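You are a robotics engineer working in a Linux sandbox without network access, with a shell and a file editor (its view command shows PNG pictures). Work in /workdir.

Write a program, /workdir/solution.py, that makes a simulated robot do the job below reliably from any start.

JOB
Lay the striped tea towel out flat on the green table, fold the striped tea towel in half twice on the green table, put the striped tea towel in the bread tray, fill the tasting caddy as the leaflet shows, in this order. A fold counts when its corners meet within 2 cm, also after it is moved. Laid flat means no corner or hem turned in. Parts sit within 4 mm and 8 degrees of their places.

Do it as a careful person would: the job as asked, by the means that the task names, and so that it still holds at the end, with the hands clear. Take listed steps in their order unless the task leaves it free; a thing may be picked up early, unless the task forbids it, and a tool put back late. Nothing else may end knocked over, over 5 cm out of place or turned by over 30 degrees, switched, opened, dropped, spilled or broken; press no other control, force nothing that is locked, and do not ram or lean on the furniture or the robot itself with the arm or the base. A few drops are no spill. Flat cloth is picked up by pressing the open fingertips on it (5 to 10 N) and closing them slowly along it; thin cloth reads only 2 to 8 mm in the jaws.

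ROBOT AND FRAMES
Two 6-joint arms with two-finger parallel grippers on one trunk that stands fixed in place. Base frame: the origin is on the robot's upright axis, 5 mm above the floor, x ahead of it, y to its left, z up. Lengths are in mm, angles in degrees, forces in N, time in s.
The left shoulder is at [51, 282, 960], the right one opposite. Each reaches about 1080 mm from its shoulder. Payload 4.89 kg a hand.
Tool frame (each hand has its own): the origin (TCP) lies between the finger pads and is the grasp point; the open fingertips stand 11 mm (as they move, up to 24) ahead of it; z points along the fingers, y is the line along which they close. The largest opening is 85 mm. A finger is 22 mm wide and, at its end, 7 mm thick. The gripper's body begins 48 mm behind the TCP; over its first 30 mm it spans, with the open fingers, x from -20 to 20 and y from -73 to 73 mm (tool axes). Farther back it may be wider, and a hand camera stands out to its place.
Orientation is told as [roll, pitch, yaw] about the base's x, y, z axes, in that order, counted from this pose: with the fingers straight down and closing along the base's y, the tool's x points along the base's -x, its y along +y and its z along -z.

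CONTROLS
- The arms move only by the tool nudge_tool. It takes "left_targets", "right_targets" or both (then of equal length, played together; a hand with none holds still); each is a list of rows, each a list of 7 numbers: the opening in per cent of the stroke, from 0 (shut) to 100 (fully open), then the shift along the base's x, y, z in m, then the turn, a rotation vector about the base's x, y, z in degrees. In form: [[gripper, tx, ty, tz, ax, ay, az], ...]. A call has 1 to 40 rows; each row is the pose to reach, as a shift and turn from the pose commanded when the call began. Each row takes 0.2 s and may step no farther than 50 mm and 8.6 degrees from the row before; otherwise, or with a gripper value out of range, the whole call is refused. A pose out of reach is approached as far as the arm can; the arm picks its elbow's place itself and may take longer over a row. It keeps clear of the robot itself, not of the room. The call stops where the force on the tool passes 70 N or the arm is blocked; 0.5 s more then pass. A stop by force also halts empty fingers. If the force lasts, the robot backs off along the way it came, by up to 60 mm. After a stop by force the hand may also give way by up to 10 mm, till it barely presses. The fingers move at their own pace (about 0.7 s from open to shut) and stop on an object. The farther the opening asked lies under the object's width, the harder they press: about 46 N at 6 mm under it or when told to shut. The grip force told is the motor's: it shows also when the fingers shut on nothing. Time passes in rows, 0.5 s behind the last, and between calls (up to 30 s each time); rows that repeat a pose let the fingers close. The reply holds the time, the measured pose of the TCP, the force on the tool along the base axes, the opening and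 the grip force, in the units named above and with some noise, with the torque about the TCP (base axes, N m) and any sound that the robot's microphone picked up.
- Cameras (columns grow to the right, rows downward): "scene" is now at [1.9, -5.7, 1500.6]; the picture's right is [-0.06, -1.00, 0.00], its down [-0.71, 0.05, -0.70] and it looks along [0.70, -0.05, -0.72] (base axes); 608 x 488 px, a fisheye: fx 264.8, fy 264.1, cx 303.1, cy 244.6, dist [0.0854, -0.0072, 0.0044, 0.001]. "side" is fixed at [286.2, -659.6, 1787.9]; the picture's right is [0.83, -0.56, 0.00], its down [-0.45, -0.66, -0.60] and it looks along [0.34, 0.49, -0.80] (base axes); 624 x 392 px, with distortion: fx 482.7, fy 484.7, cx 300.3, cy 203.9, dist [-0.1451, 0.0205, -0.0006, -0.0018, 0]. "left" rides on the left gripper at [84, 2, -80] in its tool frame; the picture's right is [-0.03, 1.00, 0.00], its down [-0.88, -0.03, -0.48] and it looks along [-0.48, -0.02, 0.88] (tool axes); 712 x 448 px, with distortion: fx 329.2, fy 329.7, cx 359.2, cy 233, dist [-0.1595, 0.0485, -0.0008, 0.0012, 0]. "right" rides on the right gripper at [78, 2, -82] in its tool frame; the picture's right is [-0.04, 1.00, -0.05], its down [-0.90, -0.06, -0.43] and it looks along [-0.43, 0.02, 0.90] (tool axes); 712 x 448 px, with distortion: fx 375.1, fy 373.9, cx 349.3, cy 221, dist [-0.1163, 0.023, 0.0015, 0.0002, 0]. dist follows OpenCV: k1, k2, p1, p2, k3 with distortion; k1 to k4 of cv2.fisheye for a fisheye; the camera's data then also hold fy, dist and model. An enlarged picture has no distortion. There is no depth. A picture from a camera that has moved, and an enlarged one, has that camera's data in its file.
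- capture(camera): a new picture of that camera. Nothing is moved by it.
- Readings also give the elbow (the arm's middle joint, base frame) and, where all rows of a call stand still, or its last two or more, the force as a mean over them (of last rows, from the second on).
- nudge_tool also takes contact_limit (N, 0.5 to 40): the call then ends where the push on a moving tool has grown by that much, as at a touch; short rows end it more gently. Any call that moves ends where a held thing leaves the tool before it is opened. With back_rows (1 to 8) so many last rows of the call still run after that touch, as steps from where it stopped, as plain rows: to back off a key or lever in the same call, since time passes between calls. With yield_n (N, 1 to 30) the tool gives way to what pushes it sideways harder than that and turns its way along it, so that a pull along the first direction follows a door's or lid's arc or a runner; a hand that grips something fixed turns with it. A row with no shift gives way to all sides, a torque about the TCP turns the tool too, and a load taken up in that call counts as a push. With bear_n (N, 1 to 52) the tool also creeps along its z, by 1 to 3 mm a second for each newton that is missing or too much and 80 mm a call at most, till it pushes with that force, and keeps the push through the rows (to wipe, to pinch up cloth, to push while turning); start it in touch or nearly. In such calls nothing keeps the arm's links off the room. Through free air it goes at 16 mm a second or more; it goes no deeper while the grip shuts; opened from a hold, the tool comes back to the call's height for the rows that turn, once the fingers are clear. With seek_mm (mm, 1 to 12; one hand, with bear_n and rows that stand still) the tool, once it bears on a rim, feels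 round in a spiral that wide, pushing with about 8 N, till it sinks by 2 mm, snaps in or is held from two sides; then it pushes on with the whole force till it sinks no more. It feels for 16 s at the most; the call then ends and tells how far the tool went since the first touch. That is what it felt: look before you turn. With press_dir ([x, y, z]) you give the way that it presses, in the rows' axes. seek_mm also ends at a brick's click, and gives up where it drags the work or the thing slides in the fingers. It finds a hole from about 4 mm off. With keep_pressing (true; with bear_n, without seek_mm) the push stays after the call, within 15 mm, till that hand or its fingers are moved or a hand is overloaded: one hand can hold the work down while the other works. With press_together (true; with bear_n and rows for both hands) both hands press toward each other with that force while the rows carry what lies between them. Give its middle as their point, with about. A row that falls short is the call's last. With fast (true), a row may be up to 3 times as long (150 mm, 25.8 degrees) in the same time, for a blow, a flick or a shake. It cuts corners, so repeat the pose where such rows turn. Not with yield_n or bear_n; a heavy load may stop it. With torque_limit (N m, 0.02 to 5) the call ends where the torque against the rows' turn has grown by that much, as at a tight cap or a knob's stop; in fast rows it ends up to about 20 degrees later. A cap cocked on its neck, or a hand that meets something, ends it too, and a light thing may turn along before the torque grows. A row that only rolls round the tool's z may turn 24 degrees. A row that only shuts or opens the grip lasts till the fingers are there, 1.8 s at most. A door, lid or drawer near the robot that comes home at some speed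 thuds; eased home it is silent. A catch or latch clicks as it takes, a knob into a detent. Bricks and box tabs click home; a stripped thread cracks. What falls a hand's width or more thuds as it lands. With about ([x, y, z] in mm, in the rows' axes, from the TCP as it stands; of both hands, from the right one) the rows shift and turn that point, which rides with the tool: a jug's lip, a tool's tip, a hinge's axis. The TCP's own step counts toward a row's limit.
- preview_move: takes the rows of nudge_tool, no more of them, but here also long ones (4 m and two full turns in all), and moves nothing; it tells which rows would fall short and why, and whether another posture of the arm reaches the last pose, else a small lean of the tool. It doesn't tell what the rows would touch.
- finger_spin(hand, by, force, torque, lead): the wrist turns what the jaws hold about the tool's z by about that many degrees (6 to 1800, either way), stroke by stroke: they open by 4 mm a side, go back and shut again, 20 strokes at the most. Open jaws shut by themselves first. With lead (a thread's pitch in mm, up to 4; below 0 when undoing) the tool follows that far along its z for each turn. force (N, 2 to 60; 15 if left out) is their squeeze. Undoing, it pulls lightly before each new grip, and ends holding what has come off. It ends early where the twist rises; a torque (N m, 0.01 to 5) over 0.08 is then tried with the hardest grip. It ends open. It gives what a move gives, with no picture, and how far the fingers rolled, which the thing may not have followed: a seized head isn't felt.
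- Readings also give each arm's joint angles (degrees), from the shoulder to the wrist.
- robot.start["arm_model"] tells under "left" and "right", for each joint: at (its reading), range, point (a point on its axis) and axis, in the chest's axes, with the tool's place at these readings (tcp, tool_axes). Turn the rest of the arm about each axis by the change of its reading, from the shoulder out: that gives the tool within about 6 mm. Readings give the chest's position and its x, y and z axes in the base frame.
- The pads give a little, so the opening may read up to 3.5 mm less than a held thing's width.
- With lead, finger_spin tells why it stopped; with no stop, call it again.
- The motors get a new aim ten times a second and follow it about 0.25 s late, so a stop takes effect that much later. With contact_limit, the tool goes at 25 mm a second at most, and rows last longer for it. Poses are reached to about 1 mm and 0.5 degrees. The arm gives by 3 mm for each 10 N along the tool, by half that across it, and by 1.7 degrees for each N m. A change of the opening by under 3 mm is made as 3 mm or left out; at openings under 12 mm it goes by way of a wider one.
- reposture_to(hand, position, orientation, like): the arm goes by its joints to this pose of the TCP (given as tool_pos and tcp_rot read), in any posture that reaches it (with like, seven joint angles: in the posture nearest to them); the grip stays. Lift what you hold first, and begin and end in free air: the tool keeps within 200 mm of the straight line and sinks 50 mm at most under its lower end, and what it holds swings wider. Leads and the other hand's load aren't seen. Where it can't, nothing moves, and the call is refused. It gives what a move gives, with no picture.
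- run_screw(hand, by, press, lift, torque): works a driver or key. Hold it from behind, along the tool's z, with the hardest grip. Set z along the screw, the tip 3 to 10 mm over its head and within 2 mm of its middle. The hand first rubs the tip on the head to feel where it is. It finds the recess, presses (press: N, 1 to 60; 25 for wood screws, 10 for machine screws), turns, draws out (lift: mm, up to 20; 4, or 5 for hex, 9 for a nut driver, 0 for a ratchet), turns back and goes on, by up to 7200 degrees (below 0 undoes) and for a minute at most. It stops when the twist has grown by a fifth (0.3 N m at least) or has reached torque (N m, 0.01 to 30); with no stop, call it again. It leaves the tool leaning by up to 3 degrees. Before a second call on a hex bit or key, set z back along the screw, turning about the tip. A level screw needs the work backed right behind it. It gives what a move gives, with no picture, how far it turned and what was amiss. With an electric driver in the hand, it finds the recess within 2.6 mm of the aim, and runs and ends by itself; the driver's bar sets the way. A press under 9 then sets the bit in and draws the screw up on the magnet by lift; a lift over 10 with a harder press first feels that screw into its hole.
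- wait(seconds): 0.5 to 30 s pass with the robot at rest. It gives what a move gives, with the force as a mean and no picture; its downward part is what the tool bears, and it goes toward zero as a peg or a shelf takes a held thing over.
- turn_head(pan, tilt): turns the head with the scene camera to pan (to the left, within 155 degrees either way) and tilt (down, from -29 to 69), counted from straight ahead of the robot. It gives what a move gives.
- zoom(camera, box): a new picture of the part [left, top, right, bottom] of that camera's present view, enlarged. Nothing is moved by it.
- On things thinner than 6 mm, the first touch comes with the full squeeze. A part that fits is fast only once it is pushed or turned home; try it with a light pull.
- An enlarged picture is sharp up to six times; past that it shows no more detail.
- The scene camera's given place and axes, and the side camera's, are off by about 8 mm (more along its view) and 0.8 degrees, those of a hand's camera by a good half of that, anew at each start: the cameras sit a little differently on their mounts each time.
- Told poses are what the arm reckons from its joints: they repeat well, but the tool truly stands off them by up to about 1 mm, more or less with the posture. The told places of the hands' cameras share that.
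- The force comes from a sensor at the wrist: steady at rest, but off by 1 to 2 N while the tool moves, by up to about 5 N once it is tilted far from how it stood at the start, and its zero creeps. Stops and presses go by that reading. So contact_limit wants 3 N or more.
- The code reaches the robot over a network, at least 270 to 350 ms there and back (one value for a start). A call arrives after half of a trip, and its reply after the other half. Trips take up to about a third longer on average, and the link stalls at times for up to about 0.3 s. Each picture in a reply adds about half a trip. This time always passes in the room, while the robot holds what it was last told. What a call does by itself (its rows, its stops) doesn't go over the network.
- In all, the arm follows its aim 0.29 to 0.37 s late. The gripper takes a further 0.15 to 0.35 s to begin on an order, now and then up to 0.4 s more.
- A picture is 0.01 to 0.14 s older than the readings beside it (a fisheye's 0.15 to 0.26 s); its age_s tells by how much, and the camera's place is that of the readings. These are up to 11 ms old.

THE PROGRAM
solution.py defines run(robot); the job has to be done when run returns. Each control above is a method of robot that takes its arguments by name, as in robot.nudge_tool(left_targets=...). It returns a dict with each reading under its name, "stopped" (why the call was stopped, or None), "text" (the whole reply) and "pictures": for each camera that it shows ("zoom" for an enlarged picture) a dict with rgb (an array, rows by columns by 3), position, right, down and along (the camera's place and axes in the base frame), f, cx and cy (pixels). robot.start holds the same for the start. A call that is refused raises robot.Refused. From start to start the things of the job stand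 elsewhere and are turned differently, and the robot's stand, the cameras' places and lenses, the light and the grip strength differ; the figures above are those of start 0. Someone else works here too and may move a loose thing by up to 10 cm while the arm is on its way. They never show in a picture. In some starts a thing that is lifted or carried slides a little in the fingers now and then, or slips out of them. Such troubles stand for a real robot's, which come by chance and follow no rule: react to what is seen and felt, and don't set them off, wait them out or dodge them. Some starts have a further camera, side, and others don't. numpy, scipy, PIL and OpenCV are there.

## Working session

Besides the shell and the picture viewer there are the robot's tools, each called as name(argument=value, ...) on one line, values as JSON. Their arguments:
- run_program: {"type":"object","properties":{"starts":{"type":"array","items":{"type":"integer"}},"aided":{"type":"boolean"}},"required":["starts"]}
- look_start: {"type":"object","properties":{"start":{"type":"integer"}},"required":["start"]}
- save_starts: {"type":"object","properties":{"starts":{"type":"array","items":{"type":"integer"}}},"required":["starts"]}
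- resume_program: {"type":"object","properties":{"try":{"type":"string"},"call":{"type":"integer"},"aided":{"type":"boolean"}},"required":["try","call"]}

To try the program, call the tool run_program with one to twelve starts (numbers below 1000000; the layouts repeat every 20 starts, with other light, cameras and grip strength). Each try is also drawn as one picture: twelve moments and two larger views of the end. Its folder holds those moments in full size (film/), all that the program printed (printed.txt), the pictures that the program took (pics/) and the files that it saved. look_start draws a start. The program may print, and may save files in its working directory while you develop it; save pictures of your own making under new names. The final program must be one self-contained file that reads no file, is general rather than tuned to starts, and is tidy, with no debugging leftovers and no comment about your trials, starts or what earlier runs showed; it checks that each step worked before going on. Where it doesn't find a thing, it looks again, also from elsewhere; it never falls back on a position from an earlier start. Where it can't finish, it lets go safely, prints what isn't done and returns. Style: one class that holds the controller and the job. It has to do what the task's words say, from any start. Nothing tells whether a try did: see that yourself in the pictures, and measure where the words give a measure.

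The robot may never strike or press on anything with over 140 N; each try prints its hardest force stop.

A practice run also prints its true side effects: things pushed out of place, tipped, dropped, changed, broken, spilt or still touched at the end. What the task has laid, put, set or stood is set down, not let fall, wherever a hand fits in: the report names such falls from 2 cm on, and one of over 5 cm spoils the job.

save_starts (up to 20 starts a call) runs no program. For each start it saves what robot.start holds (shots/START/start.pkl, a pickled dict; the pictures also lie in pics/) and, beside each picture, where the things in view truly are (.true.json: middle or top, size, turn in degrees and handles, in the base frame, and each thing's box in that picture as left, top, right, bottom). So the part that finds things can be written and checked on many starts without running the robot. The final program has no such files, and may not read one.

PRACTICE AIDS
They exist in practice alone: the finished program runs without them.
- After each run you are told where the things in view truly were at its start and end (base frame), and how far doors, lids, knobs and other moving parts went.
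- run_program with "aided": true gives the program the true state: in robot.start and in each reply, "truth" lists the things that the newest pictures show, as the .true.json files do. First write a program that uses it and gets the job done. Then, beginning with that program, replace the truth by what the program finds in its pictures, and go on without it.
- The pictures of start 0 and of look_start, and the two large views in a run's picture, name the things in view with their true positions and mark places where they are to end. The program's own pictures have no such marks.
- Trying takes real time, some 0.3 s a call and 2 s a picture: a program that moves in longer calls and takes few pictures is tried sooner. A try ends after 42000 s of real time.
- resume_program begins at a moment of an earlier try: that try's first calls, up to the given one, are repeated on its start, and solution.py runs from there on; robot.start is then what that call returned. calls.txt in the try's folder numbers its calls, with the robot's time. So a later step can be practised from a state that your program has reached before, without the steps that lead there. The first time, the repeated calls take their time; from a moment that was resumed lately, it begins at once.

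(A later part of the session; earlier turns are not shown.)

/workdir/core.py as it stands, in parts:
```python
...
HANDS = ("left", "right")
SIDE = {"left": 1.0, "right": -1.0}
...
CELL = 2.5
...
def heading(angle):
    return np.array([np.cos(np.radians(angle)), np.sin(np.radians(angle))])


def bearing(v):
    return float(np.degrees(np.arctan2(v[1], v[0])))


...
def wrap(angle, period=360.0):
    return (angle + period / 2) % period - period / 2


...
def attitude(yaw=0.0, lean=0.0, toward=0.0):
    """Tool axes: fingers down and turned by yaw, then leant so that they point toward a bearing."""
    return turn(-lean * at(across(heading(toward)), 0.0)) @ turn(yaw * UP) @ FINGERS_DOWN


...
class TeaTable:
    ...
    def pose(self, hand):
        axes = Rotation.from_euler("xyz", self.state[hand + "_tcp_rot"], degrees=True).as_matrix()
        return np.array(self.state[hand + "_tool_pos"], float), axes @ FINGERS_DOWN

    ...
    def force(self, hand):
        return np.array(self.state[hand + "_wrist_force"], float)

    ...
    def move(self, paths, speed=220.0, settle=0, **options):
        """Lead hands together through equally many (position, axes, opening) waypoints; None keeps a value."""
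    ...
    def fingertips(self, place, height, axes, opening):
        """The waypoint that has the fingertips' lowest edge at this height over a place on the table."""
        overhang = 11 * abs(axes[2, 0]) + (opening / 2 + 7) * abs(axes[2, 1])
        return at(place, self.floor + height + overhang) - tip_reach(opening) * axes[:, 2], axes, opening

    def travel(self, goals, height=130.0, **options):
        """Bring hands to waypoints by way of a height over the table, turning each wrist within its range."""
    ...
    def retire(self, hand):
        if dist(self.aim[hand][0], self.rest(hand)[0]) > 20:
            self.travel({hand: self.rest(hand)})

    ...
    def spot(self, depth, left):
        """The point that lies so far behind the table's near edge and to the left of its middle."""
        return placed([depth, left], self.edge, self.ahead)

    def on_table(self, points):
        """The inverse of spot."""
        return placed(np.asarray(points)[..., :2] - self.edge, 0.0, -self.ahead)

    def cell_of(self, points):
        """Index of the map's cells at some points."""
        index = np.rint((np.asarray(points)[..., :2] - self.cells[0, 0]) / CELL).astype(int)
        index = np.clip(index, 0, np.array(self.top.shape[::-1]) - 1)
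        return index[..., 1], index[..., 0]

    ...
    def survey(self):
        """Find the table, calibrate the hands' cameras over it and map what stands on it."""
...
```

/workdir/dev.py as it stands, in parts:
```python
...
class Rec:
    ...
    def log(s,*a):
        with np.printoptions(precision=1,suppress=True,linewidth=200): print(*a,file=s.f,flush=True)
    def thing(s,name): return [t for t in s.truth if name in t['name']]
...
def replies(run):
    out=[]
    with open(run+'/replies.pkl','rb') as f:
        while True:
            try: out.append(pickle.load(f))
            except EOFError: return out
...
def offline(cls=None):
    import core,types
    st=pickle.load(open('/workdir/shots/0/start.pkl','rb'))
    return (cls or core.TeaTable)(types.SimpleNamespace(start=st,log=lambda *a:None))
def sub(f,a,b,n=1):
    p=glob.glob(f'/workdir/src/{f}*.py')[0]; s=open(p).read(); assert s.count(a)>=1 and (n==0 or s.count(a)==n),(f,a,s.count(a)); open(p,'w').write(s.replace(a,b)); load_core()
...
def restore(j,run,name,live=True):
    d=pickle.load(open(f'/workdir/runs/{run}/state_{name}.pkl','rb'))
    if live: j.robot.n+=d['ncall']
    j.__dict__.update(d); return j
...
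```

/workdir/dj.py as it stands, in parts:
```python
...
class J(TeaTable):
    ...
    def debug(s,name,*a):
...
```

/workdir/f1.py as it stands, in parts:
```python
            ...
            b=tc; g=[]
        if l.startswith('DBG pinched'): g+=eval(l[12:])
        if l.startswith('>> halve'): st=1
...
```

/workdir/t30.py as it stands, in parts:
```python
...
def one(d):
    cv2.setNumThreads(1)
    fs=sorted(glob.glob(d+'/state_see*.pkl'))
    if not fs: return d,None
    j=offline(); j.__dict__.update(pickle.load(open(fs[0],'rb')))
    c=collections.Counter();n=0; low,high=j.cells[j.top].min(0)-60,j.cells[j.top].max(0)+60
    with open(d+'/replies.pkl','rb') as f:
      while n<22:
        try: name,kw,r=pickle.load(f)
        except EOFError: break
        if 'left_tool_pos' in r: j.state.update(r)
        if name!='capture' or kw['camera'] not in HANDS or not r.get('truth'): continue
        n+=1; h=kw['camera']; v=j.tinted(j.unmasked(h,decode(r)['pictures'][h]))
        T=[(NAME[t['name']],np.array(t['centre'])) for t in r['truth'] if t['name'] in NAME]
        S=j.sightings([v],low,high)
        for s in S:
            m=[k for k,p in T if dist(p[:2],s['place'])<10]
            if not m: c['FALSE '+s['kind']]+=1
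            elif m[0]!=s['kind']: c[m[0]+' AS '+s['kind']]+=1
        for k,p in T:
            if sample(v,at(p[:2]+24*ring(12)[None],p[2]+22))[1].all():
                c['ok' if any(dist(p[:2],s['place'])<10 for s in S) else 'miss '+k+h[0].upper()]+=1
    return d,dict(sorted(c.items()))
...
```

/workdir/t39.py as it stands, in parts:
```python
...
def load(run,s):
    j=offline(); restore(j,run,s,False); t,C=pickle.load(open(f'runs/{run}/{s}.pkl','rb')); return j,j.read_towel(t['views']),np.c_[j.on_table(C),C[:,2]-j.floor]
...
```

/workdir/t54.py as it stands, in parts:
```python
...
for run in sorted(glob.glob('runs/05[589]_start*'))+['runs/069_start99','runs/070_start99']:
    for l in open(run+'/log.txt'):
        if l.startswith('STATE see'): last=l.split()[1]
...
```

View /workdir/v/a.png

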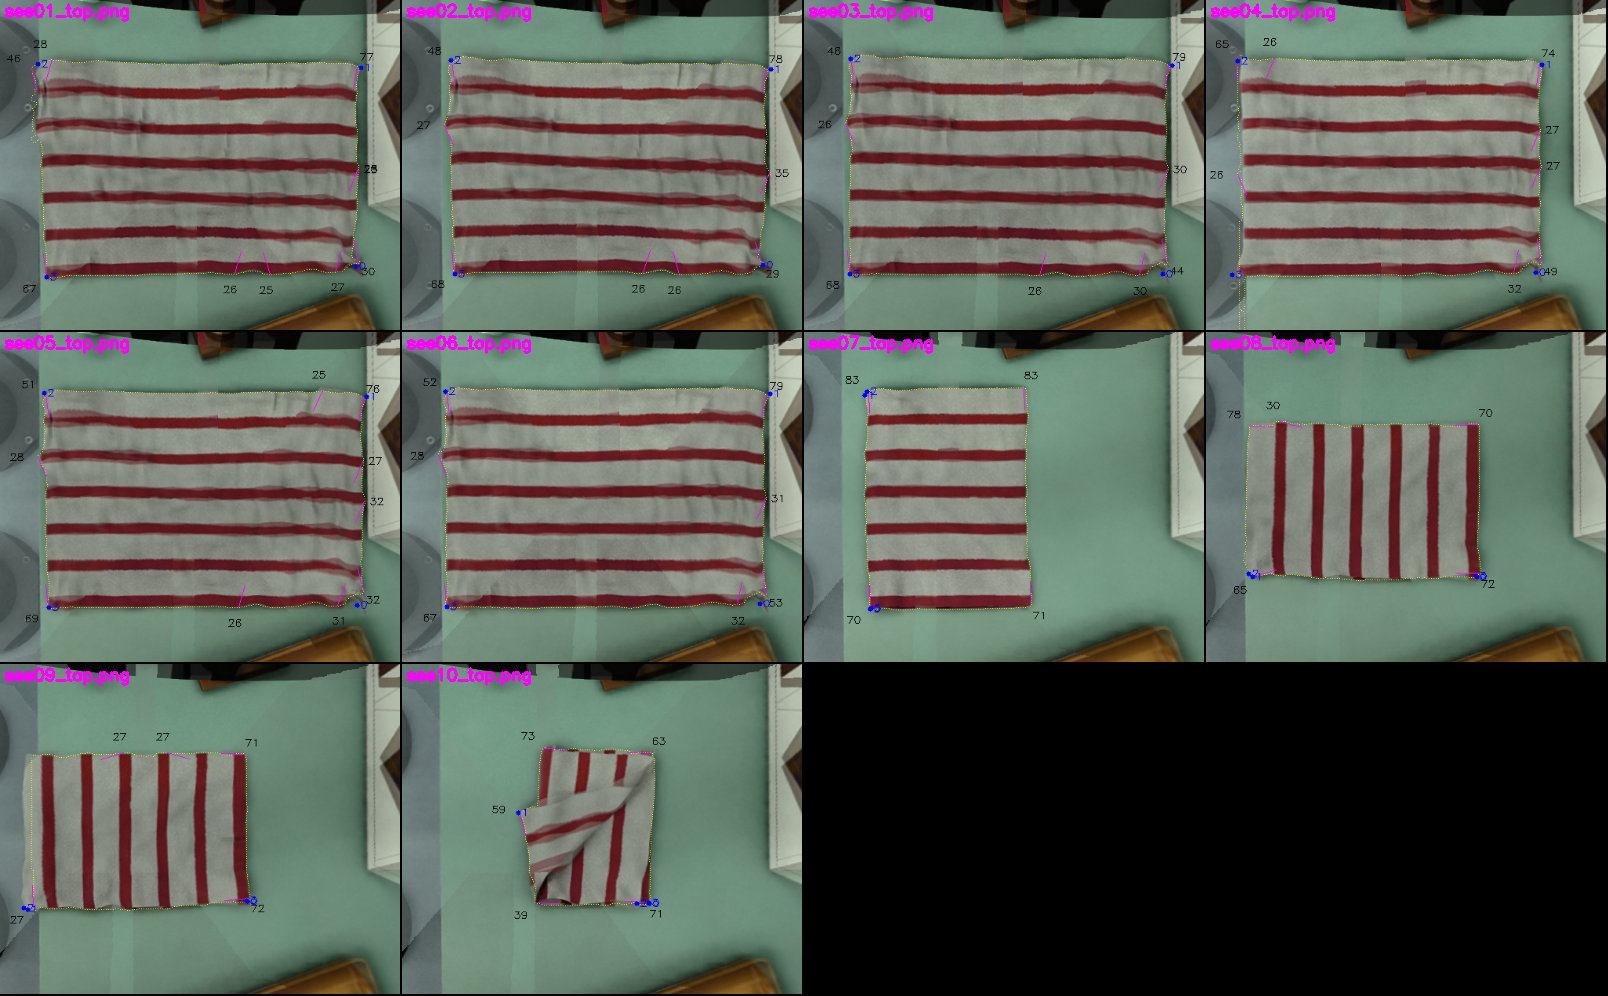

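```bash
cd /workdir && cat src/n_survey.py; python3 - <<'EOF'
import json,glob
f=sorted(glob.glob('shots/19/pics/*scene.true.json')+glob.glob('shots/19/*scene.true.json'))[0]
d=json.load(open(f)); 
for t in (d if isinstance(d,list) else d.get('things',d)):
    if 'table' in str(t)[:60]: print(t)
EOF
```

```text
    # ------------------------------------------------------------ the table

    def tinted(self, view):
        """Add the table's shade, as this picture renders it, to a view."""
        image, seen = sample(view, at(self.cells[::3, ::3], self.floor))
        seen &= self.top[::3, ::3] & (image.max(axis=-1) > 45)
        return {**view, "table": table_shade(image[seen] if seen.sum() > 20 else view["rgb"])}

    def find_table(self, view):
        """The green top as a mask over the map's cells, and its near edge, from a view of all of it."""
        image, seen = sample(view, at(self.cells, self.floor))
        image = cv2.GaussianBlur(image, (0, 0), 1.5)
        shade = shades(image)
        seen = shrink(seen, 4) & (shade[..., 2] < np.median(shade[seen][:, 2]) + 0.05)
        tint = shade - table_shade(image[seen])
        pieces = blobs(shrink(seen & (np.hypot(tint[..., 1], tint[..., 2]) < 0.065) & (tint[..., 0] > -0.35), 3), 9000)
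        if not pieces:
            return False
        box = cv2.boxPoints(cv2.minAreaRect(np.vstack([outline(grow(piece, 3)) for piece in pieces])))
        self.top = cv2.fillConvexPoly(np.zeros(seen.shape, np.uint8), box.astype(np.int32), 1) > 0
        corners = self.cells[0, 0] + CELL * box
        right, left = sorted(sorted(corners, key=lambda p: p[0])[:2], key=lambda p: p[1])
        self.edge, self.ahead, self.breadth = (left + right) / 2, bearing(left - right) - 90, dist(left, right)
        return self.breadth > 500

    def spot(self, depth, left):
        """The point that lies so far behind the table's near edge and to the left of its middle."""
        return placed([depth, left], self.edge, self.ahead)

    def on_table(self, points):
        """The inverse of spot."""
        return placed(np.asarray(points)[..., :2] - self.edge, 0.0, -self.ahead)

    def cell_of(self, points):
        """Index of the map's cells at some points."""
        index = np.rint((np.asarray(points)[..., :2] - self.cells[0, 0]) / CELL).astype(int)
        index = np.clip(index, 0, np.array(self.top.shape[::-1]) - 1)
        return index[..., 1], index[..., 0]

    def vantage(self, hand, target, yaw, height, back=0.0, off=12.0):
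        """A waypoint whose camera, at a height, sees a target so many degrees off the vertical."""
        while True:
            axes = attitude(yaw, -back, yaw)
            camera = at(target - height * np.tan(np.radians(off)) * heading(yaw), self.floor + height)
            position = camera - axes @ self.arm[hand]["camera"] + 12 * UP
            if self.slack(hand, position, axes) > 8:
                return position, axes, 85.0
            if abs(wrap(yaw - self.outward(hand, target))) < 50 and back > -20:
                back, off = back - 3, off + 2
            else:
                target = target - 10 * heading(self.outward(hand, target))

    def survey(self):
        """Find the table, calibrate the hands' cameras over it and map what stands on it."""
        self.travel({hand: self.rest(hand) for hand in HANDS})
        for pan, tilt in ((0, 42), (8, 36), (-8, 48)):
            self.robot.turn_head(pan=pan, tilt=tilt)
            if self.find_table(self.look("scene", at([(520, 700), (520, -640), (1300, 0)], self.floor))):
                break
        else:
            raise Trouble("the green table was not found")
        side = self.breadth / 2
        tour = [((200, 150, 0, 400, 5), (200, 150 - side, 0, 400, 5)),
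                ((270, 60, -90, 380, 5), (270, 100 - side, 90, 360, 0)),
                ((300, 180, -45, 300, -10), (130, 160 - side, 20, 300, 0)),
                ((280, side - 190, 70, 400, 5), (280, 170 - side, -80, 360, 0)),
                ((370, 170, 0, 340, 8), (390, 160 - side, 0, 320, 8)),
                ((270, side - 180, -90, 400, 8), (270, 260 - side, 80, 360, 5))]
        shots, stances = [], []
        for stop in tour:
            self.travel({hand: self.vantage(hand, self.spot(depth, left), self.ahead + yaw, height, back)
                         for hand, (depth, left, yaw, height, back) in zip(HANDS, stop)}, settle=2)
            shots += [(hand, self.robot.capture(camera=hand)["pictures"][hand]) for hand in HANDS]
            stances += [self.stance()] * 2
        mounts, marks = calibrate(shots, self.floor)
        if len(marks) < 50:
            raise Trouble("the cameras show too little to be calibrated")
        self.mount.update(mounts)
        self.floor = np.percentile(marks[:, 2], 4) - 0.5
        self.map_table([self.tinted(self.unmasked(*shot, stance)) for shot, stance in zip(shots, stances)])

    def bare_cells(self, views, points, height=0.0):
        """Where any of the views sees the bare table, and where any of them sees at all."""
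        bare, covered = np.zeros((2, *points.shape[:2]), bool)
        for view in views:
            image, seen = sample(view, at(points, self.floor + height), cv2.GaussianBlur(view["rgb"], (0, 0), 0.7))
            bare |= seen & is_table(shades(image) - view["table"])
            covered |= seen
        return bare, covered

    def map_table(self, views):
        """Fix the table's edges, the leaflet, the tray, the caddy and the parts from calibrated views."""
        over = [view for view in views if self.on_table(view["origin"])[0] > 70]
        bare = blobs(grow(shrink(self.bare_cells(over, self.cells)[0] & grow(self.top, 25), 3), 3))[0]
        depth, left = self.on_table(self.cells[bare]).T
        strips = np.arange(left.min() + 30, left.max() - 30, 20)
        front = [self.spot(depth[abs(left - s) < 10].min(), s) for s in strips]
        dx, dy, *point = cv2.fitLine(np.float32(front), cv2.DIST_L1, 0, 0.01, 0.001)[:, 0].astype(float)
        self.edge, self.ahead = np.array(point), wrap(bearing([dx, dy]) - 90, 180)
        depth, left = self.on_table(self.cells[bare]).T
        far, (right_end, left_end) = np.percentile(depth, 99.8), np.percentile(left, [0.2, 99.8])
        self.edge, self.breadth = self.spot(0, (left_end + right_end) / 2), left_end - right_end
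        depth, left = np.moveaxis(self.on_table(self.cells), -1, 0)
        self.top = (depth > 0) & (depth < far) & (abs(left) < self.breadth / 2)
        self.map_leaflet(self.top & ~self.bare_cells(views, self.cells)[0], depth > far - 60)
        self.touch_table(bare)
        if not self.note_things(views):
            self.see_things()

    def caddies(self, views, low, high):
        """Where some views show the caddy, leaving out its pictures on the leaflet."""
        return [fit for view in views for fit in find_caddies(view, self.floor, low, high)
                if self.top[self.cell_of(fit[:2])] and not self.leaflet[self.cell_of(fit[:2])]]

    def note_things(self, views):
        """Note where the views show the caddy, the tray and the parts; tell whether all of them are known."""
        low, high = self.cells[self.top].min(axis=0) - 60, self.cells[self.top].max(axis=0) + 60
        caddies = self.caddies(views, low, high)
        trays = [t for t in (find_tray(view, self.floor, low, high) for view in views) if t is not None]
        if not caddies or not trays:
            return False
        if self.caddy is None:
            self.scale = float(np.median([caddy[3] for caddy in caddies]))
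        self.caddy = min(caddies, key=lambda c: sum(dist(c[:2], other[:2]) for other in caddies))
        self.tray = min(trays, key=lambda t: sum(dist(t[0], other[0]) for other in trays))
        self.note_parts(views, low, high)
        return len(self.parts) == len(SOCKETS)

    def see_things(self):
        """Look at both ends of the table, from as many sides as it takes to find all the things again."""
        views, side = [], self.breadth / 2
        for depth, yaw, height in ((260, 85, 400), (230, 0, 400), (370, 60, 360), (130, 30, 360), (280, -80, 360)):
            self.travel({hand: self.vantage(hand, self.spot(depth, SIDE[hand] * (side - 150)),
                                            self.ahead - SIDE[hand] * yaw, height, 8, 10) for hand in HANDS}, settle=2)
            views += [self.look(hand) for hand in HANDS]
            if len(views) > 2 and self.note_things(views):
                break
        if self.caddy is None:
            raise Trouble("the caddy or the tray was not found")
        self.note_fallen(views)

    def things_moved(self, views):
        """Whether the views show bare table where the tray, the caddy or a part is thought to stand."""
        bare = self.bare_cells(views, self.cells)[0]
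        return (any(bare[shrink(ground, 3)].mean() > 0.04 for ground in (self.covers(*self.tray), self.under_caddy()))
                or any(self.is_gone(part, views) for part in self.parts))

    def is_gone(self, part, views):
        """Whether the views show the table where a part's foot and its top should be."""
        return all(self.bare_cells(views, part["place"] + radius * self.scale * ring(24)[None], height)[0].mean() > 0.8
                   for radius, height in ((9, 0.0), (15.5, PART_HEIGHT[part["kind"]] * self.scale)))

    def map_leaflet(self, taken, rear):
        """The height of the leaflet, which leans back from its foot at the rear of the table."""
        self.leaflet = np.zeros(taken.shape)
        for piece in blobs(shrink(taken | ~self.top, 16) & self.top, 1500):
            if (piece & rear).sum() > 1000:
                depth, left = self.on_table(self.cells[grow(piece, 16) & self.top]).T
                strips = np.arange(left.min() + 40, left.max() - 40, 10)
                foot = np.float32([(s, depth[abs(left - s) < 5].min()) for s in strips])
                dx, dy, x, y = cv2.fitLine(foot, cv2.DIST_L1, 0, 0.01, 0.001)[:, 0]
                depth, left = np.moveaxis(self.on_table(self.cells), -1, 0)
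                behind = depth - y - (left - x) * dy / dx
                self.leaflet = np.clip(12 + 2.2 * behind, 0, 320) * (behind > 0) * grow(piece, 24)
                return

    def touch_table(self, bare):
        """Feel the table's height with shut fingers, at a bare place."""
        room = ndimage.distance_transform_edt(bare & self.top)
        room[np.linalg.norm(self.cells - self.arm["left"]["base"][:2], axis=-1) > 860] = 0
        place = self.cells[np.unravel_index(room.argmax(), room.shape)]
        self.travel({"left": self.fingertips(place, 12, attitude(), 0.0), "right": self.rest("right")}, settle=2)
        idle = self.force("left")[2]
        if not self.move({"left": [self.fingertips(place, -10, attitude(), 0.0)]}, speed=8, contact_limit=4):
            self.floor = self.pose("left")[0][2] - tip_reach(0) + 0.05 * (self.force("left")[2] - idle)
        self.travel({"left": self.rest("left")})

    def sightings(self, views, low, high):
        """The parts that some views show standing on the green table or in the caddy, the clearest first."""
        groups, feet = [], SOCKET_FLOOR * self.scale * self.under_caddy()
        for view in views:
            for kind, place, clarity in find_parts(view, self.floor, low, high, self.scale):
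                if self.top[self.cell_of(place)] and not self.leaflet[self.cell_of(place)]:
                    sight = view["origin"] - at(place, self.floor + PART_HEIGHT[kind] * self.scale)
                    place = place + feet[self.cell_of(place)] * sight[:2] / sight[2]
                    group = next((g for g in groups if g[0][0] == kind and dist(g[0][1], place) < 8), None)
                    if group is None:
                        groups.append([(kind, place, clarity)])
                    else:
                        group.append((kind, place, clarity))
        parts = []
        for group in sorted(groups, key=lambda g: -sum(clarity ** 6 for _, _, clarity in g)):
            place = np.median([place for _, place, _ in group], axis=0)
            if max(clarity for _, _, clarity in group) > 0.8 and all(dist(place, p["place"]) > 33 for p in parts):
                parts.append({"kind": group[0][0], "place": place, "foot": feet[self.cell_of(place)], "fallen": False})
        return parts

    def note_parts(self, views, low, high):
        """Bring the list of parts up to date with what the views show."""
        kept = [part for part in self.parts if not self.is_gone(part, views)]
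        parts = [part for part in kept if part["fallen"]]
        for part in self.sightings(views, low, high) + kept:
            if all(dist(part["place"], other["place"]) > 30 for other in parts):
                parts.append(part)
        self.parts = [part for kind, count in PART_COUNT.items() for part in [p for p in parts if p["kind"] == kind][:count]]

    def covers(self, middle, angle, length, width):
        """The map's cells under a rectangle."""
        return np.all(abs(placed(self.cells - middle, 0.0, -angle)) < [length / 2, width / 2], axis=-1)

    def relief(self, parts, tray=True):
        """Heights of what stands on the table; the neighbouring tables count as full."""
        depth, left = np.moveaxis(self.on_table(self.cells), -1, 0)
        beside = abs(left) - self.breadth / 2
        heights = np.maximum(self.leaflet, (beside > 15) * np.where(depth > 190, 170.0, 33.0 * (depth > 0)))
        if tray:
            heights[self.covers(*self.tray)] = TRAY_HEIGHT + 4
            heights[shrink(self.covers(*self.tray), 13 / CELL)] = TRAY_FLOOR
        heights[self.under_caddy()] = 25
        for part in parts:
            heights[np.linalg.norm(self.cells - part["place"], axis=-1) < 18.5 * self.scale] = 54 + part["foot"]
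        return heights

    def room_map(self, heights):
        """For each of the LEVELS, the distance from each cell to anything that reaches above that level."""
        return np.array([CELL * cv2.distanceTransform((heights <= level).astype(np.uint8), cv2.DIST_L2, 5)
                         .clip(0, 400) for level in LEVELS])

    def clearance(self, room, balls):
        """The least sideways distance from some balls to what stands around them."""
        bottom = balls[:, 2] - 0.75 * balls[:, 3] - self.floor
        level = np.clip(np.searchsorted(LEVELS, bottom) - 1, 0, len(LEVELS) - 1)
        return float((room[(level, *self.cell_of(balls))] - balls[:, 3]).min())

    def under_caddy(self):
        return self.covers(self.caddy[:2], self.caddy[2], 177 * self.scale, 130 * self.scale)
{'name': 'green table', 'top': [881.0, 33.0, 734.0], 'size': [890.0, 590.0], 'yaw': -90.0}
```

```bash
cd /workdir && cat src/m_motion.py
```

```text
class TeaTable:
    """The controller of both arms and the job."""

    def __init__(self, robot):
        self.robot = robot
        self.state = dict(robot.start)
        self.aim = {hand: self.pose(hand) for hand in HANDS}
        self.opening = {hand: min(self.gap(hand), 85.0) for hand in HANDS}
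        self.arm = {hand: self.measure_arm(hand) for hand in HANDS}
        self.mount = {camera: np.zeros(6) for camera in (*HANDS, "scene")}
        self.cells = grid((400, -800), (1350, 850), CELL)
        self.top = np.ones(self.cells.shape[:2], bool)
        self.floor = 750.0
        self.scale = 1.0
        self.parts, self.fumbled = [], None
        self.edge = self.ahead = self.breadth = self.leaflet = None
        self.tray = self.caddy = self.bed = self.bed_depth = None
        self.tray_leeway = 38.0
        self.done = self.misses = 0
        self.facing = dict.fromkeys(HANDS, 0.0)

    # ------------------------------------------------------------ arms

    def pose(self, hand):
        axes = Rotation.from_euler("xyz", self.state[hand + "_tcp_rot"], degrees=True).as_matrix()
        return np.array(self.state[hand + "_tool_pos"], float), axes @ FINGERS_DOWN

    def gap(self, hand):
        return float(self.state[hand + "_finger_gap"])

    def force(self, hand):
        return np.array(self.state[hand + "_wrist_force"], float)

    def measure_arm(self, hand):
        """The arm's link lengths and the place of its camera."""
        model = self.robot.start["arm_model"][hand]
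        point, axis = np.array(model["point"]), np.array(model["axis"])
        upper, lower = (np.linalg.norm(np.cross(point[a] - point[b], axis[1])) for a, b in ((1, 3), (3, 4)))
        position, axes = self.pose(hand)
        camera = self.robot.start["pictures"][hand]
        return {"base": point[0] + self.state["chest position"], "upper": upper, "lower": lower,
                "offset": (point[5] - point[0]) @ axis[1],
                "wrist": abs((point[6] - point[5]) @ axis[5]),
                "tool": abs((point[5] - model["tcp"]) @ axis[6]),
                "camera": (np.array(camera["position"]) - 14 * np.array(camera["along"]) - position) @ axes}

    def play(self, rows, **options):
        """Send rows of (position, axes, opening) for one or both hands; tell whether they ran to the end."""
        count = len(next(iter(rows.values())))
        for first in range(0, max(count - 1, 1), 39):
            batch = {hand: rows[hand][first:first + 40] for hand in rows}
            targets = {hand + "_targets": [[float(np.clip(opening / 0.85, 0, 100)),
                                            *((position - self.aim[hand][0]) / 1000).tolist(),
                                            *turn_between(self.aim[hand][1], axes).tolist()]
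                                           for position, axes, opening in batch[hand]] for hand in batch}
            self.state.update(self.robot.nudge_tool(**targets, **options))
            short = False
            for hand in batch:
                position, axes, self.opening[hand] = batch[hand][-1]
                reached, reached_axes = self.pose(hand)
                off = max(dist(position, reached) / 2.5, np.linalg.norm(turn_between(axes, reached_axes)) / 1.5)
                short |= off > 2 and "bear_n" not in options
                share = 1.0 if off > 1 or self.state["stopped"] else 0.3
                self.aim[hand] = (position + share * (reached - position),
                                  turn(share * turn_between(axes, reached_axes)) @ axes)
            if short or self.state["stopped"]:
                return False
        return True

    def move(self, paths, speed=220.0, settle=0, **options):
        """Lead hands together through equally many (position, axes, opening) waypoints; None keeps a value."""
        rows = {hand: [] for hand in paths}
        last = {hand: (*self.aim[hand], self.opening[hand]) for hand in paths}
        for waypoints in zip(*paths.values()):
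            goal = {hand: tuple(old if new is None else new for old, new in zip(last[hand], waypoint))
                    for hand, waypoint in zip(paths, waypoints)}
            spin = {hand: turn_between(last[hand][1], goal[hand][1]) for hand in paths}
            count = int(max(max(dist(goal[hand][0], last[hand][0]) / (0.2 * speed),
                                np.linalg.norm(spin[hand]) / 7.5) for hand in paths)) + 1
            for hand in paths:
                shift = goal[hand][0] - last[hand][0]
                rows[hand] += [(last[hand][0] + shift * k / count, turn(spin[hand] * k / count) @ last[hand][1],
                                goal[hand][2]) for k in range(1, count + 1)]
            last = goal
        return self.play({hand: rows[hand] + rows[hand][-1:] * settle for hand in rows}, **options)

    def wrist_joints(self, hand, position, axes):
        """The three wrist joints' places at a tool pose, from the tool inward."""
        arm = self.arm[hand]
        last = position - arm["tool"] * axes[:, 2]
        out = (last - arm["base"])[:2]
        swing = np.degrees(np.arcsin(np.clip(arm["offset"] / np.linalg.norm(out), -1, 1)))
        normal = at(across(heading(bearing(out) - swing)), 0.0)
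        middle = last - arm["wrist"] * unit(np.cross(axes[:, 2], normal))
        return last, middle, middle - arm["offset"] * normal

    def slack(self, hand, position, axes):
        """How much farther the arm could stretch at a tool pose."""
        arm = self.arm[hand]
        return arm["upper"] + arm["lower"] - dist(self.wrist_joints(hand, position, axes)[2], arm["base"])

    def outward(self, hand, place):
        """The bearing of a place from the arm's base."""
        return bearing(place[:2] - self.arm[hand]["base"][:2])

    def balls(self, hand, position, axes, opening):
        """Hand, wrist and the end of the forearm at a tool pose, as balls (x, y, z, radius)."""
        arm = self.arm[hand]
        tool = np.vstack([finger_balls(opening), [*arm["camera"], 27],
                          [(0, 0, -z, r) for z, r in ((75, 36), (115, 55), (160, 42), (200, 42), (248, 48))]])
        last, middle, first = self.wrist_joints(hand, position, axes)
        span = min(dist(first, arm["base"]), arm["upper"] + arm["lower"])
        inward = unit(arm["base"] - first)
        cosine = (span ** 2 + arm["lower"] ** 2 - arm["upper"] ** 2) / (2 * span * arm["lower"])
        forearm = cosine * inward + np.sqrt(max(1 - cosine ** 2, 0)) * unit(UP - inward[2] * inward)
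        wrist = [(last + middle) / 2, middle, (middle + first) / 2, *(first + k * forearm for k in (0, 70, 140, 210))]
        return np.vstack([np.c_[position + tool[:, :3] @ axes.T, tool[:, 3]], np.c_[wrist, np.full(len(wrist), 50.0)]])

    def fingertips(self, place, height, axes, opening):
        """The waypoint that has the fingertips' lowest edge at this height over a place on the table."""
        overhang = 11 * abs(axes[2, 0]) + (opening / 2 + 7) * abs(axes[2, 1])
        return at(place, self.floor + height + overhang) - tip_reach(opening) * axes[:, 2], axes, opening

    def travel(self, goals, height=130.0, **options):
        """Bring hands to waypoints by way of a height over the table, turning each wrist within its range."""
        paths = {}
        spins = {hand: self.wrist_yaw(hand, *goal[:2]) - self.wrist_yaw(hand, *self.aim[hand])
                 for hand, goal in goals.items()}
        shares = np.linspace(0, 1, 3 + int(max(map(abs, spins.values())) / 23))
        for hand, (position, axes, opening) in goals.items():
            start, start_axes = self.aim[hand]
            lifted, over = (at(p, max(p[2], self.floor + height)) for p in (start, position))
            tilt = turn_between(start_axes, turn(-spins[hand] * UP) @ axes)
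            paths[hand] = []
            for share in shares:
                between = turn(share * spins[hand] * UP) @ turn(share * tilt) @ start_axes
                point = lifted + share * (over - lifted)
                while self.slack(hand, point, between) < 6:
                    point = point + 4 * unit(self.arm[hand]["base"] - point) * [1, 1, 0.2]
                paths[hand].append((point, between, opening if share else None))
            paths[hand].append((position, None, None))
        return self.move(paths, **options) and self.arrived(goals)

    def arrived(self, goals):
        return all(dist(self.pose(hand)[0], goal[0]) < 4 for hand, goal in goals.items())

    def rest(self, hand):
        """A waypoint out of the way of the other arm and of the head's view."""
        return self.arm[hand]["base"] + [420, SIDE[hand] * 110, 110], attitude(), 85.0

    def retire(self, hand):
        if dist(self.aim[hand][0], self.rest(hand)[0]) > 20:
            self.travel({hand: self.rest(hand)})

    def look(self, camera, around=None):
        """A new view with the table's shade; with base-frame points given, one that is enlarged on them."""
        view = self.tinted(self.unmasked(camera, self.robot.capture(camera=camera)["pictures"][camera]))
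        if around is None:
            return view
        pixels = np.clip(project(view, around), 0, view["rgb"].shape[1::-1])
        box = np.r_[np.floor(pixels.min(axis=0)), np.ceil(pixels.max(axis=0))].astype(int)
        if min(box[2:] - box[:2]) < 20:
            return view
        return self.tinted(self.unmasked(camera, self.robot.zoom(camera=camera, box=box.tolist())["pictures"]["zoom"]))

    def unmasked(self, camera, picture, stance=None):
        """The view of a picture, without the parts that the camera's own fingers and the other arm hide."""
        view = make_view(picture, self.mount[camera])
        if camera in HANDS:
            stance = stance or self.stance()
            position, axes, opening = stance[camera]
            view["hidden"] = np.zeros(view["rgb"].shape[:2], np.uint8)
            half, tip = opening / 2, tip_reach(opening)
            finger = [(14, half - 3, tip + 3), (14, half + 12, tip + 3), (15, half - 3, tip - 40), (16, half + 24, tip - 40)]
            links = finger[2:] + [(22, 5, -50), (22, 76, -50), (20, half + 35, tip - 48)]
            bodies = [np.array([(a * x, side * y, z) for x, y, z in shape for a in (1, -1)]) @ axes.T + position
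                      for shape, side in itertools.product((finger, links), (1, -1))]
            sphere = np.vstack([np.roll(at(ring(16), 0.0), k, axis=1) for k in range(3)])
            bodies += [ball[:3] + 1.15 * ball[3] * sphere for ball in self.balls(OTHER[camera], *stance[OTHER[camera]])]
            for pixels in (project(view, body) for body in bodies):
                if (pixels[:, 0] > -1e3).sum() > 2:
                    cv2.fillConvexPoly(view["hidden"], cv2.convexHull(pixels[pixels[:, 0] > -1e3].astype(np.int32)), 1)
        return view

    def wrist_yaw(self, hand, position, axes):
        """The tool's yaw, counted without a jump over the range of the arm's last joint."""
        straight = self.straight(hand, position, axes)
        return straight + wrap(bearing([axes[1, 1] - axes[0, 0], -axes[1, 0] - axes[0, 1]]) - straight)

    def straight(self, hand, position, axes):
        """The yaw at which the arm's last joint is in the middle of its range."""
        return self.outward(hand, self.wrist_joints(hand, position, axes)[2])

    def stance(self):
        """Both hands' poses and openings."""
        return {hand: (*self.pose(hand), self.gap(hand)) for hand in HANDS}
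```

```bash
cd /workdir && cat > t55.py <<'EOF'
from dj import *
for run in sorted(glob.glob('runs/05[1589]*'))+['runs/071_start99']:
    try:
        R=replies(run)
    except Exception as e: print(run,e); continue
    T=[t for n,k,r in R if r.get('truth') for t in r['truth'] if t['name']=='green table']
    fs=sorted(glob.glob(run+'/state_see*.pkl'))
    if not T or not fs: print(run,'none'); continue
    T=T[0]; j=offline(); restore(j,run[5:],fs[0].split('state_')[1][:-4],False)
    a=T['yaw']+90; e=np.array(T['top'][:2])-T['size'][1]/2*heading(a)
    d=[-(j.spot(0,j.bed+s)-e)@heading(a) for s in(100,-100)]
    L=open(run+'/log.txt').read().split('\n')
    stops=sum(1 for l in L if "'contact_limit': 4}" in l and 'STOP' in l and 'g7' in l); n=sum(1 for l in L if "'contact_limit': 4}" in l and 'g7' in l)
    miss=sum(1 for l in L if l.startswith('>> take_overhang') and '= False' in l)
    print(run,T['size'],T['yaw'],'true edge at depth',np.round(d,1),'stops',stops,'of',n,'miss',miss,[l[12:] for l in L if 'DBG pinched' in l])
EOF
python3 t55.py
```

```text
runs/051_start45 [890.0, 590.0] -94.0 true edge at depth [4.4 2.6] stops 0 of 7 miss 1 ['[[2.0, 2.0]]', '[[3.6, 4.3]]']
runs/051_start46 [890.0, 590.0] -91.0 true edge at depth [5.4 4.2] stops 0 of 7 miss 0 ['[[1.9, 2.9]]', '[[3.6, 3.1]]']
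runs/051_start49 [890.0, 590.0] -90.0 true edge at depth [5.6 7. ] stops 0 of 13 miss 1 []
runs/051_start52 [890.0, 590.0] -88.0 true edge at depth [4.8 5.8] stops 0 of 13 miss 1 []
runs/051_start53 [890.0, 590.0] -91.0 true edge at depth [3.7 5.2] stops 0 of 5 miss 0 ['[[2.1, 2.1]]', '[[2.7, 3.6]]']
runs/051_start54 [890.0, 590.0] -83.0 true edge at depth [4.7 5.2] stops 0 of 11 miss 0 ['[[2.9, 6.0]]', '[[2.9, 4.0]]', '[[2.3, 2.9]]']
runs/055_start55 [890.0, 590.0] -95.0 true edge at depth [4.8 4.7] stops 0 of 9 miss 0 ['[[2.1, 2.1]]', '[[2.3, 2.3]]', '[[4.0]]']
runs/055_start56 [890.0, 590.0] -86.0 true edge at depth [6.9 8.1] stops 0 of 8 miss 0 ['[[1.9, 1.9]]', '[[2.3, 1.9]]', '[[3.4]]']
runs/055_start57 [890.0, 590.0] -96.0 true edge at depth [3.9 4.2] stops 0 of 6 miss 0 ['[[2.0, 2.0]]', '[[2.4, 2.4]]', '[[3.6]]']
runs/055_start58 [890.0, 590.0] -89.0 true edge at depth [8.8 7.9] stops 0 of 16 miss 9 []
runs/055_start59 [890.0, 590.0] -90.0 true edge at depth [4.7 5.7] stops 0 of 10 miss 0 []
runs/055_start60 [890.0, 590.0] -92.0 true edge at depth [6.1 6.7] stops 0 of 8 miss 1 ['[[2.7, 1.9]]', '[[2.4, 2.4]]', '[[4.1]]']
runs/058_start61 [890.0, 590.0] -88.0 true edge at depth [4.2 6. ] stops 0 of 8 miss 0 ['[[2.5, 2.0]]', '[[2.5, 2.5]]', '[[3.6]]']
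runs/058_start62 [890.0, 590.0] -91.0 true edge at depth [5.  5.7] stops 0 of 9 miss 1 ['[[2.4, 6.0]]', '[[2.8, 2.4]]', '[[4.0]]']
runs/058_start63 [890.0, 590.0] -90.0 true edge at depth [5.7 7.5] stops 0 of 15 miss 0 ['[[2.9, 2.4]]', '[[2.9, 2.9]]', '[[4.5]]']
runs/058_start64 [890.0, 590.0] -95.0 true edge at depth [6.3 5.7] stops 0 of 7 miss 0 ['[[2.8, 7.1]]', '[[10.8, 2.8]]', '[[4.3]]']
runs/058_start65 [890.0, 590.0] -94.0 true edge at depth [5.2 3.8] stops 0 of 13 miss 0 ['[[2.1, 2.1]]', '[[2.3, 2.3]]', '[[3.7]]']
runs/058_start66 [890.0, 590.0] -91.0 true edge at depth [7.7 8. ] stops 0 of 5 miss 0 ['[[2.5, 2.1]]', '[[2.5, 2.5]]', '[[4.0]]']
runs/058_start67 [890.0, 590.0] -95.0 true edge at depth [7.8 9. ] stops 0 of 16 miss 0 ['[[2.4, 1.9]]', '[[1.9, 1.9]]', '[[2.4, 2.4]]', '[[3.1]]']
runs/058_start68 [890.0, 590.0] -84.0 true edge at depth [7.3 5.5] stops 0 of 17 miss 0 ['[[3.2, 2.1]]', '[[2.1, 2.1]]', '[[2.5, 2.5]]', '[[4.0]]']
runs/058_start69 [890.0, 590.0] -90.0 true edge at depth [5.1 6.2] stops 0 of 3 miss 0 []
runs/058_start70 [890.0, 590.0] -93.0 true edge at depth [6.1 6.4] stops 0 of 5 miss 0 ['[[4.0, 5.1]]', '[[2.5, 2.5]]', '[[4.4]]']
runs/059_start71 [890.0, 590.0] -84.0 true edge at depth [5.7 4.9] stops 0 of 6 miss 0 ['[[4.0, 6.5]]', '[[2.8, 2.8]]', '[[4.0]]']
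runs/059_start72 [890.0, 590.0] -88.0 true edge at depth [3.7 4.1] stops 0 of 10 miss 1 ['[[1.9, 2.5]]', '[[2.5, 2.5]]', '[[4.0]]']
runs/059_start73 [890.0, 590.0] -91.0 true edge at depth [3.5 5.2] stops 0 of 22 miss 0 ['[[1.9, 1.9]]', '[[1.9, 2.4]]', '[[2.9, 1.9]]', '[[2.4, 2.4]]', '[[4.0]]']
runs/059_start74 [890.0, 590.0] -83.0 true edge at depth [4.9 4.5] stops 0 of 21 miss 0 ['[[6.1, 2.9]]', '[[2.4, 7.2]]', '[[2.9, 7.2]]', '[[2.9, 2.9]]', '[[4.5]]']
runs/059_start75 [890.0, 590.0] -95.0 true edge at depth [6.  6.2] stops 0 of 8 miss 0 ['[[2.0, 2.4]]', '[[2.4, 2.0]]', '[[3.6]]']
runs/059_start76 [890.0, 590.0] -86.0 true edge at depth [3.5 5. ] stops 0 of 9 miss 1 ['[[2.2, 2.9]]', '[[2.5, 2.5]]', '[[4.0]]']
runs/059_start77 [890.0, 590.0] -96.0 true edge at depth [4.1 4.1] stops 0 of 6 miss 0 ['[[2.0, 2.3]]', '[[2.3, 2.3]]', '[[3.6]]']
runs/059_start78 [890.0, 590.0] -89.0 true edge at depth [5.1 4.5] stops 0 of 7 miss 0 ['[[2.9, 2.9]]', '[[2.4, 2.0]]', '[[3.5]]']
runs/059_start79 [890.0, 590.0] -90.0 true edge at depth [3.8 5.7] stops 0 of 14 miss 0 ['[[2.7, 2.0]]', '[[2.0, 2.0]]', '[[2.4, 2.4]]', '[[3.7]]']
runs/059_start80 [890.0, 590.0] -92.0 true edge at depth [4.4 4.8] stops 0 of 5 miss 0 ['[[2.8, 2.8]]', '[[2.8, 2.8]]', '[[4.3]]']
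runs/059_start87 [890.0, 590.0] -95.0 true edge at depth [8.1 8.7] stops 0 of 6 miss 0 ['[[2.3, 2.3]]', '[[2.3, 2.3]]', '[[4.0]]']
runs/059_start89 [890.0, 590.0] -90.0 true edge at depth [6.1 6.1] stops 0 of 6 miss 0 ['[[2.1, 2.1]]', '[[2.4, 2.4]]', '[[3.5]]']
runs/071_start99 [890.0, 590.0] -90.0 true edge at depth [10.4 12.8] stops 0 of 2 miss 1 ['[[1.9, 1.9]]', '[[1.5, 2.2]]']
```

```bash
cd /workdir && cat > e72.py <<'EOF'
from dev import *
sub('n_survey','''        self.edge, self.ahead = np.array(point), wrap(bearing([dx, dy]) - 90, 180)
''','''        self.edge, self.ahead = np.array(point), wrap(bearing([dx, dy]) - 90, 180)
        self.touch_edge(bare)
''')
sub('n_survey','''    def touch_table(self, bare):
''','''    def touch_edge(self, bare):
        """Feel where the table's near edge runs, with shut fingers at a bare place on either side."""
        room = ndimage.distance_transform_edt(bare | (self.on_table(self.cells)[..., 0] < 15))
        axes, ahead, felt = attitude(self.ahead), heading(self.ahead), []
        for hand in HANDS:
            place = max((self.spot(0, SIDE[hand] * left) for left in range(150, 350, 20)),
                        key=lambda place: min(room[self.cell_of(place)], 100 / CELL))
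            before, against = (self.fingertips(place + way * ahead, -12, axes, 0.0) for way in (-28, 4))
            self.travel({hand: before}, settle=1)
            touched = not self.move({hand: [against]}, speed=8, contact_limit=4)
            felt.append(self.pose(hand)[0][:2] + 11 * ahead if touched else place)
            self.debug("edge", touched, self.on_table(felt[-1]), self.force(hand))
            self.move({hand: [before]})
            self.retire(hand)
        self.edge, self.ahead = np.mean(felt, axis=0), bearing(felt[0] - felt[1]) - 90

    def touch_table(self, bare):
''')
EOF
python3 e72.py; cat > solution.py <<'EOF'
import sys; sys.path.insert(0,"/workdir")
from dj import *
def run(robot):
    r=Rec(robot); j=J(r); j.survey()
    T=r.thing('green table')[0]; a=T['yaw']+90; e=np.array(T['top'][:2])-T['size'][1]/2*heading(a)
    r.log('EDGE',np.round([-(j.spot(0,s)-e)@heading(a) for s in(100,0,-100)],1),round(j.ahead,2),a)
EOF
```

```text
(no output)
```

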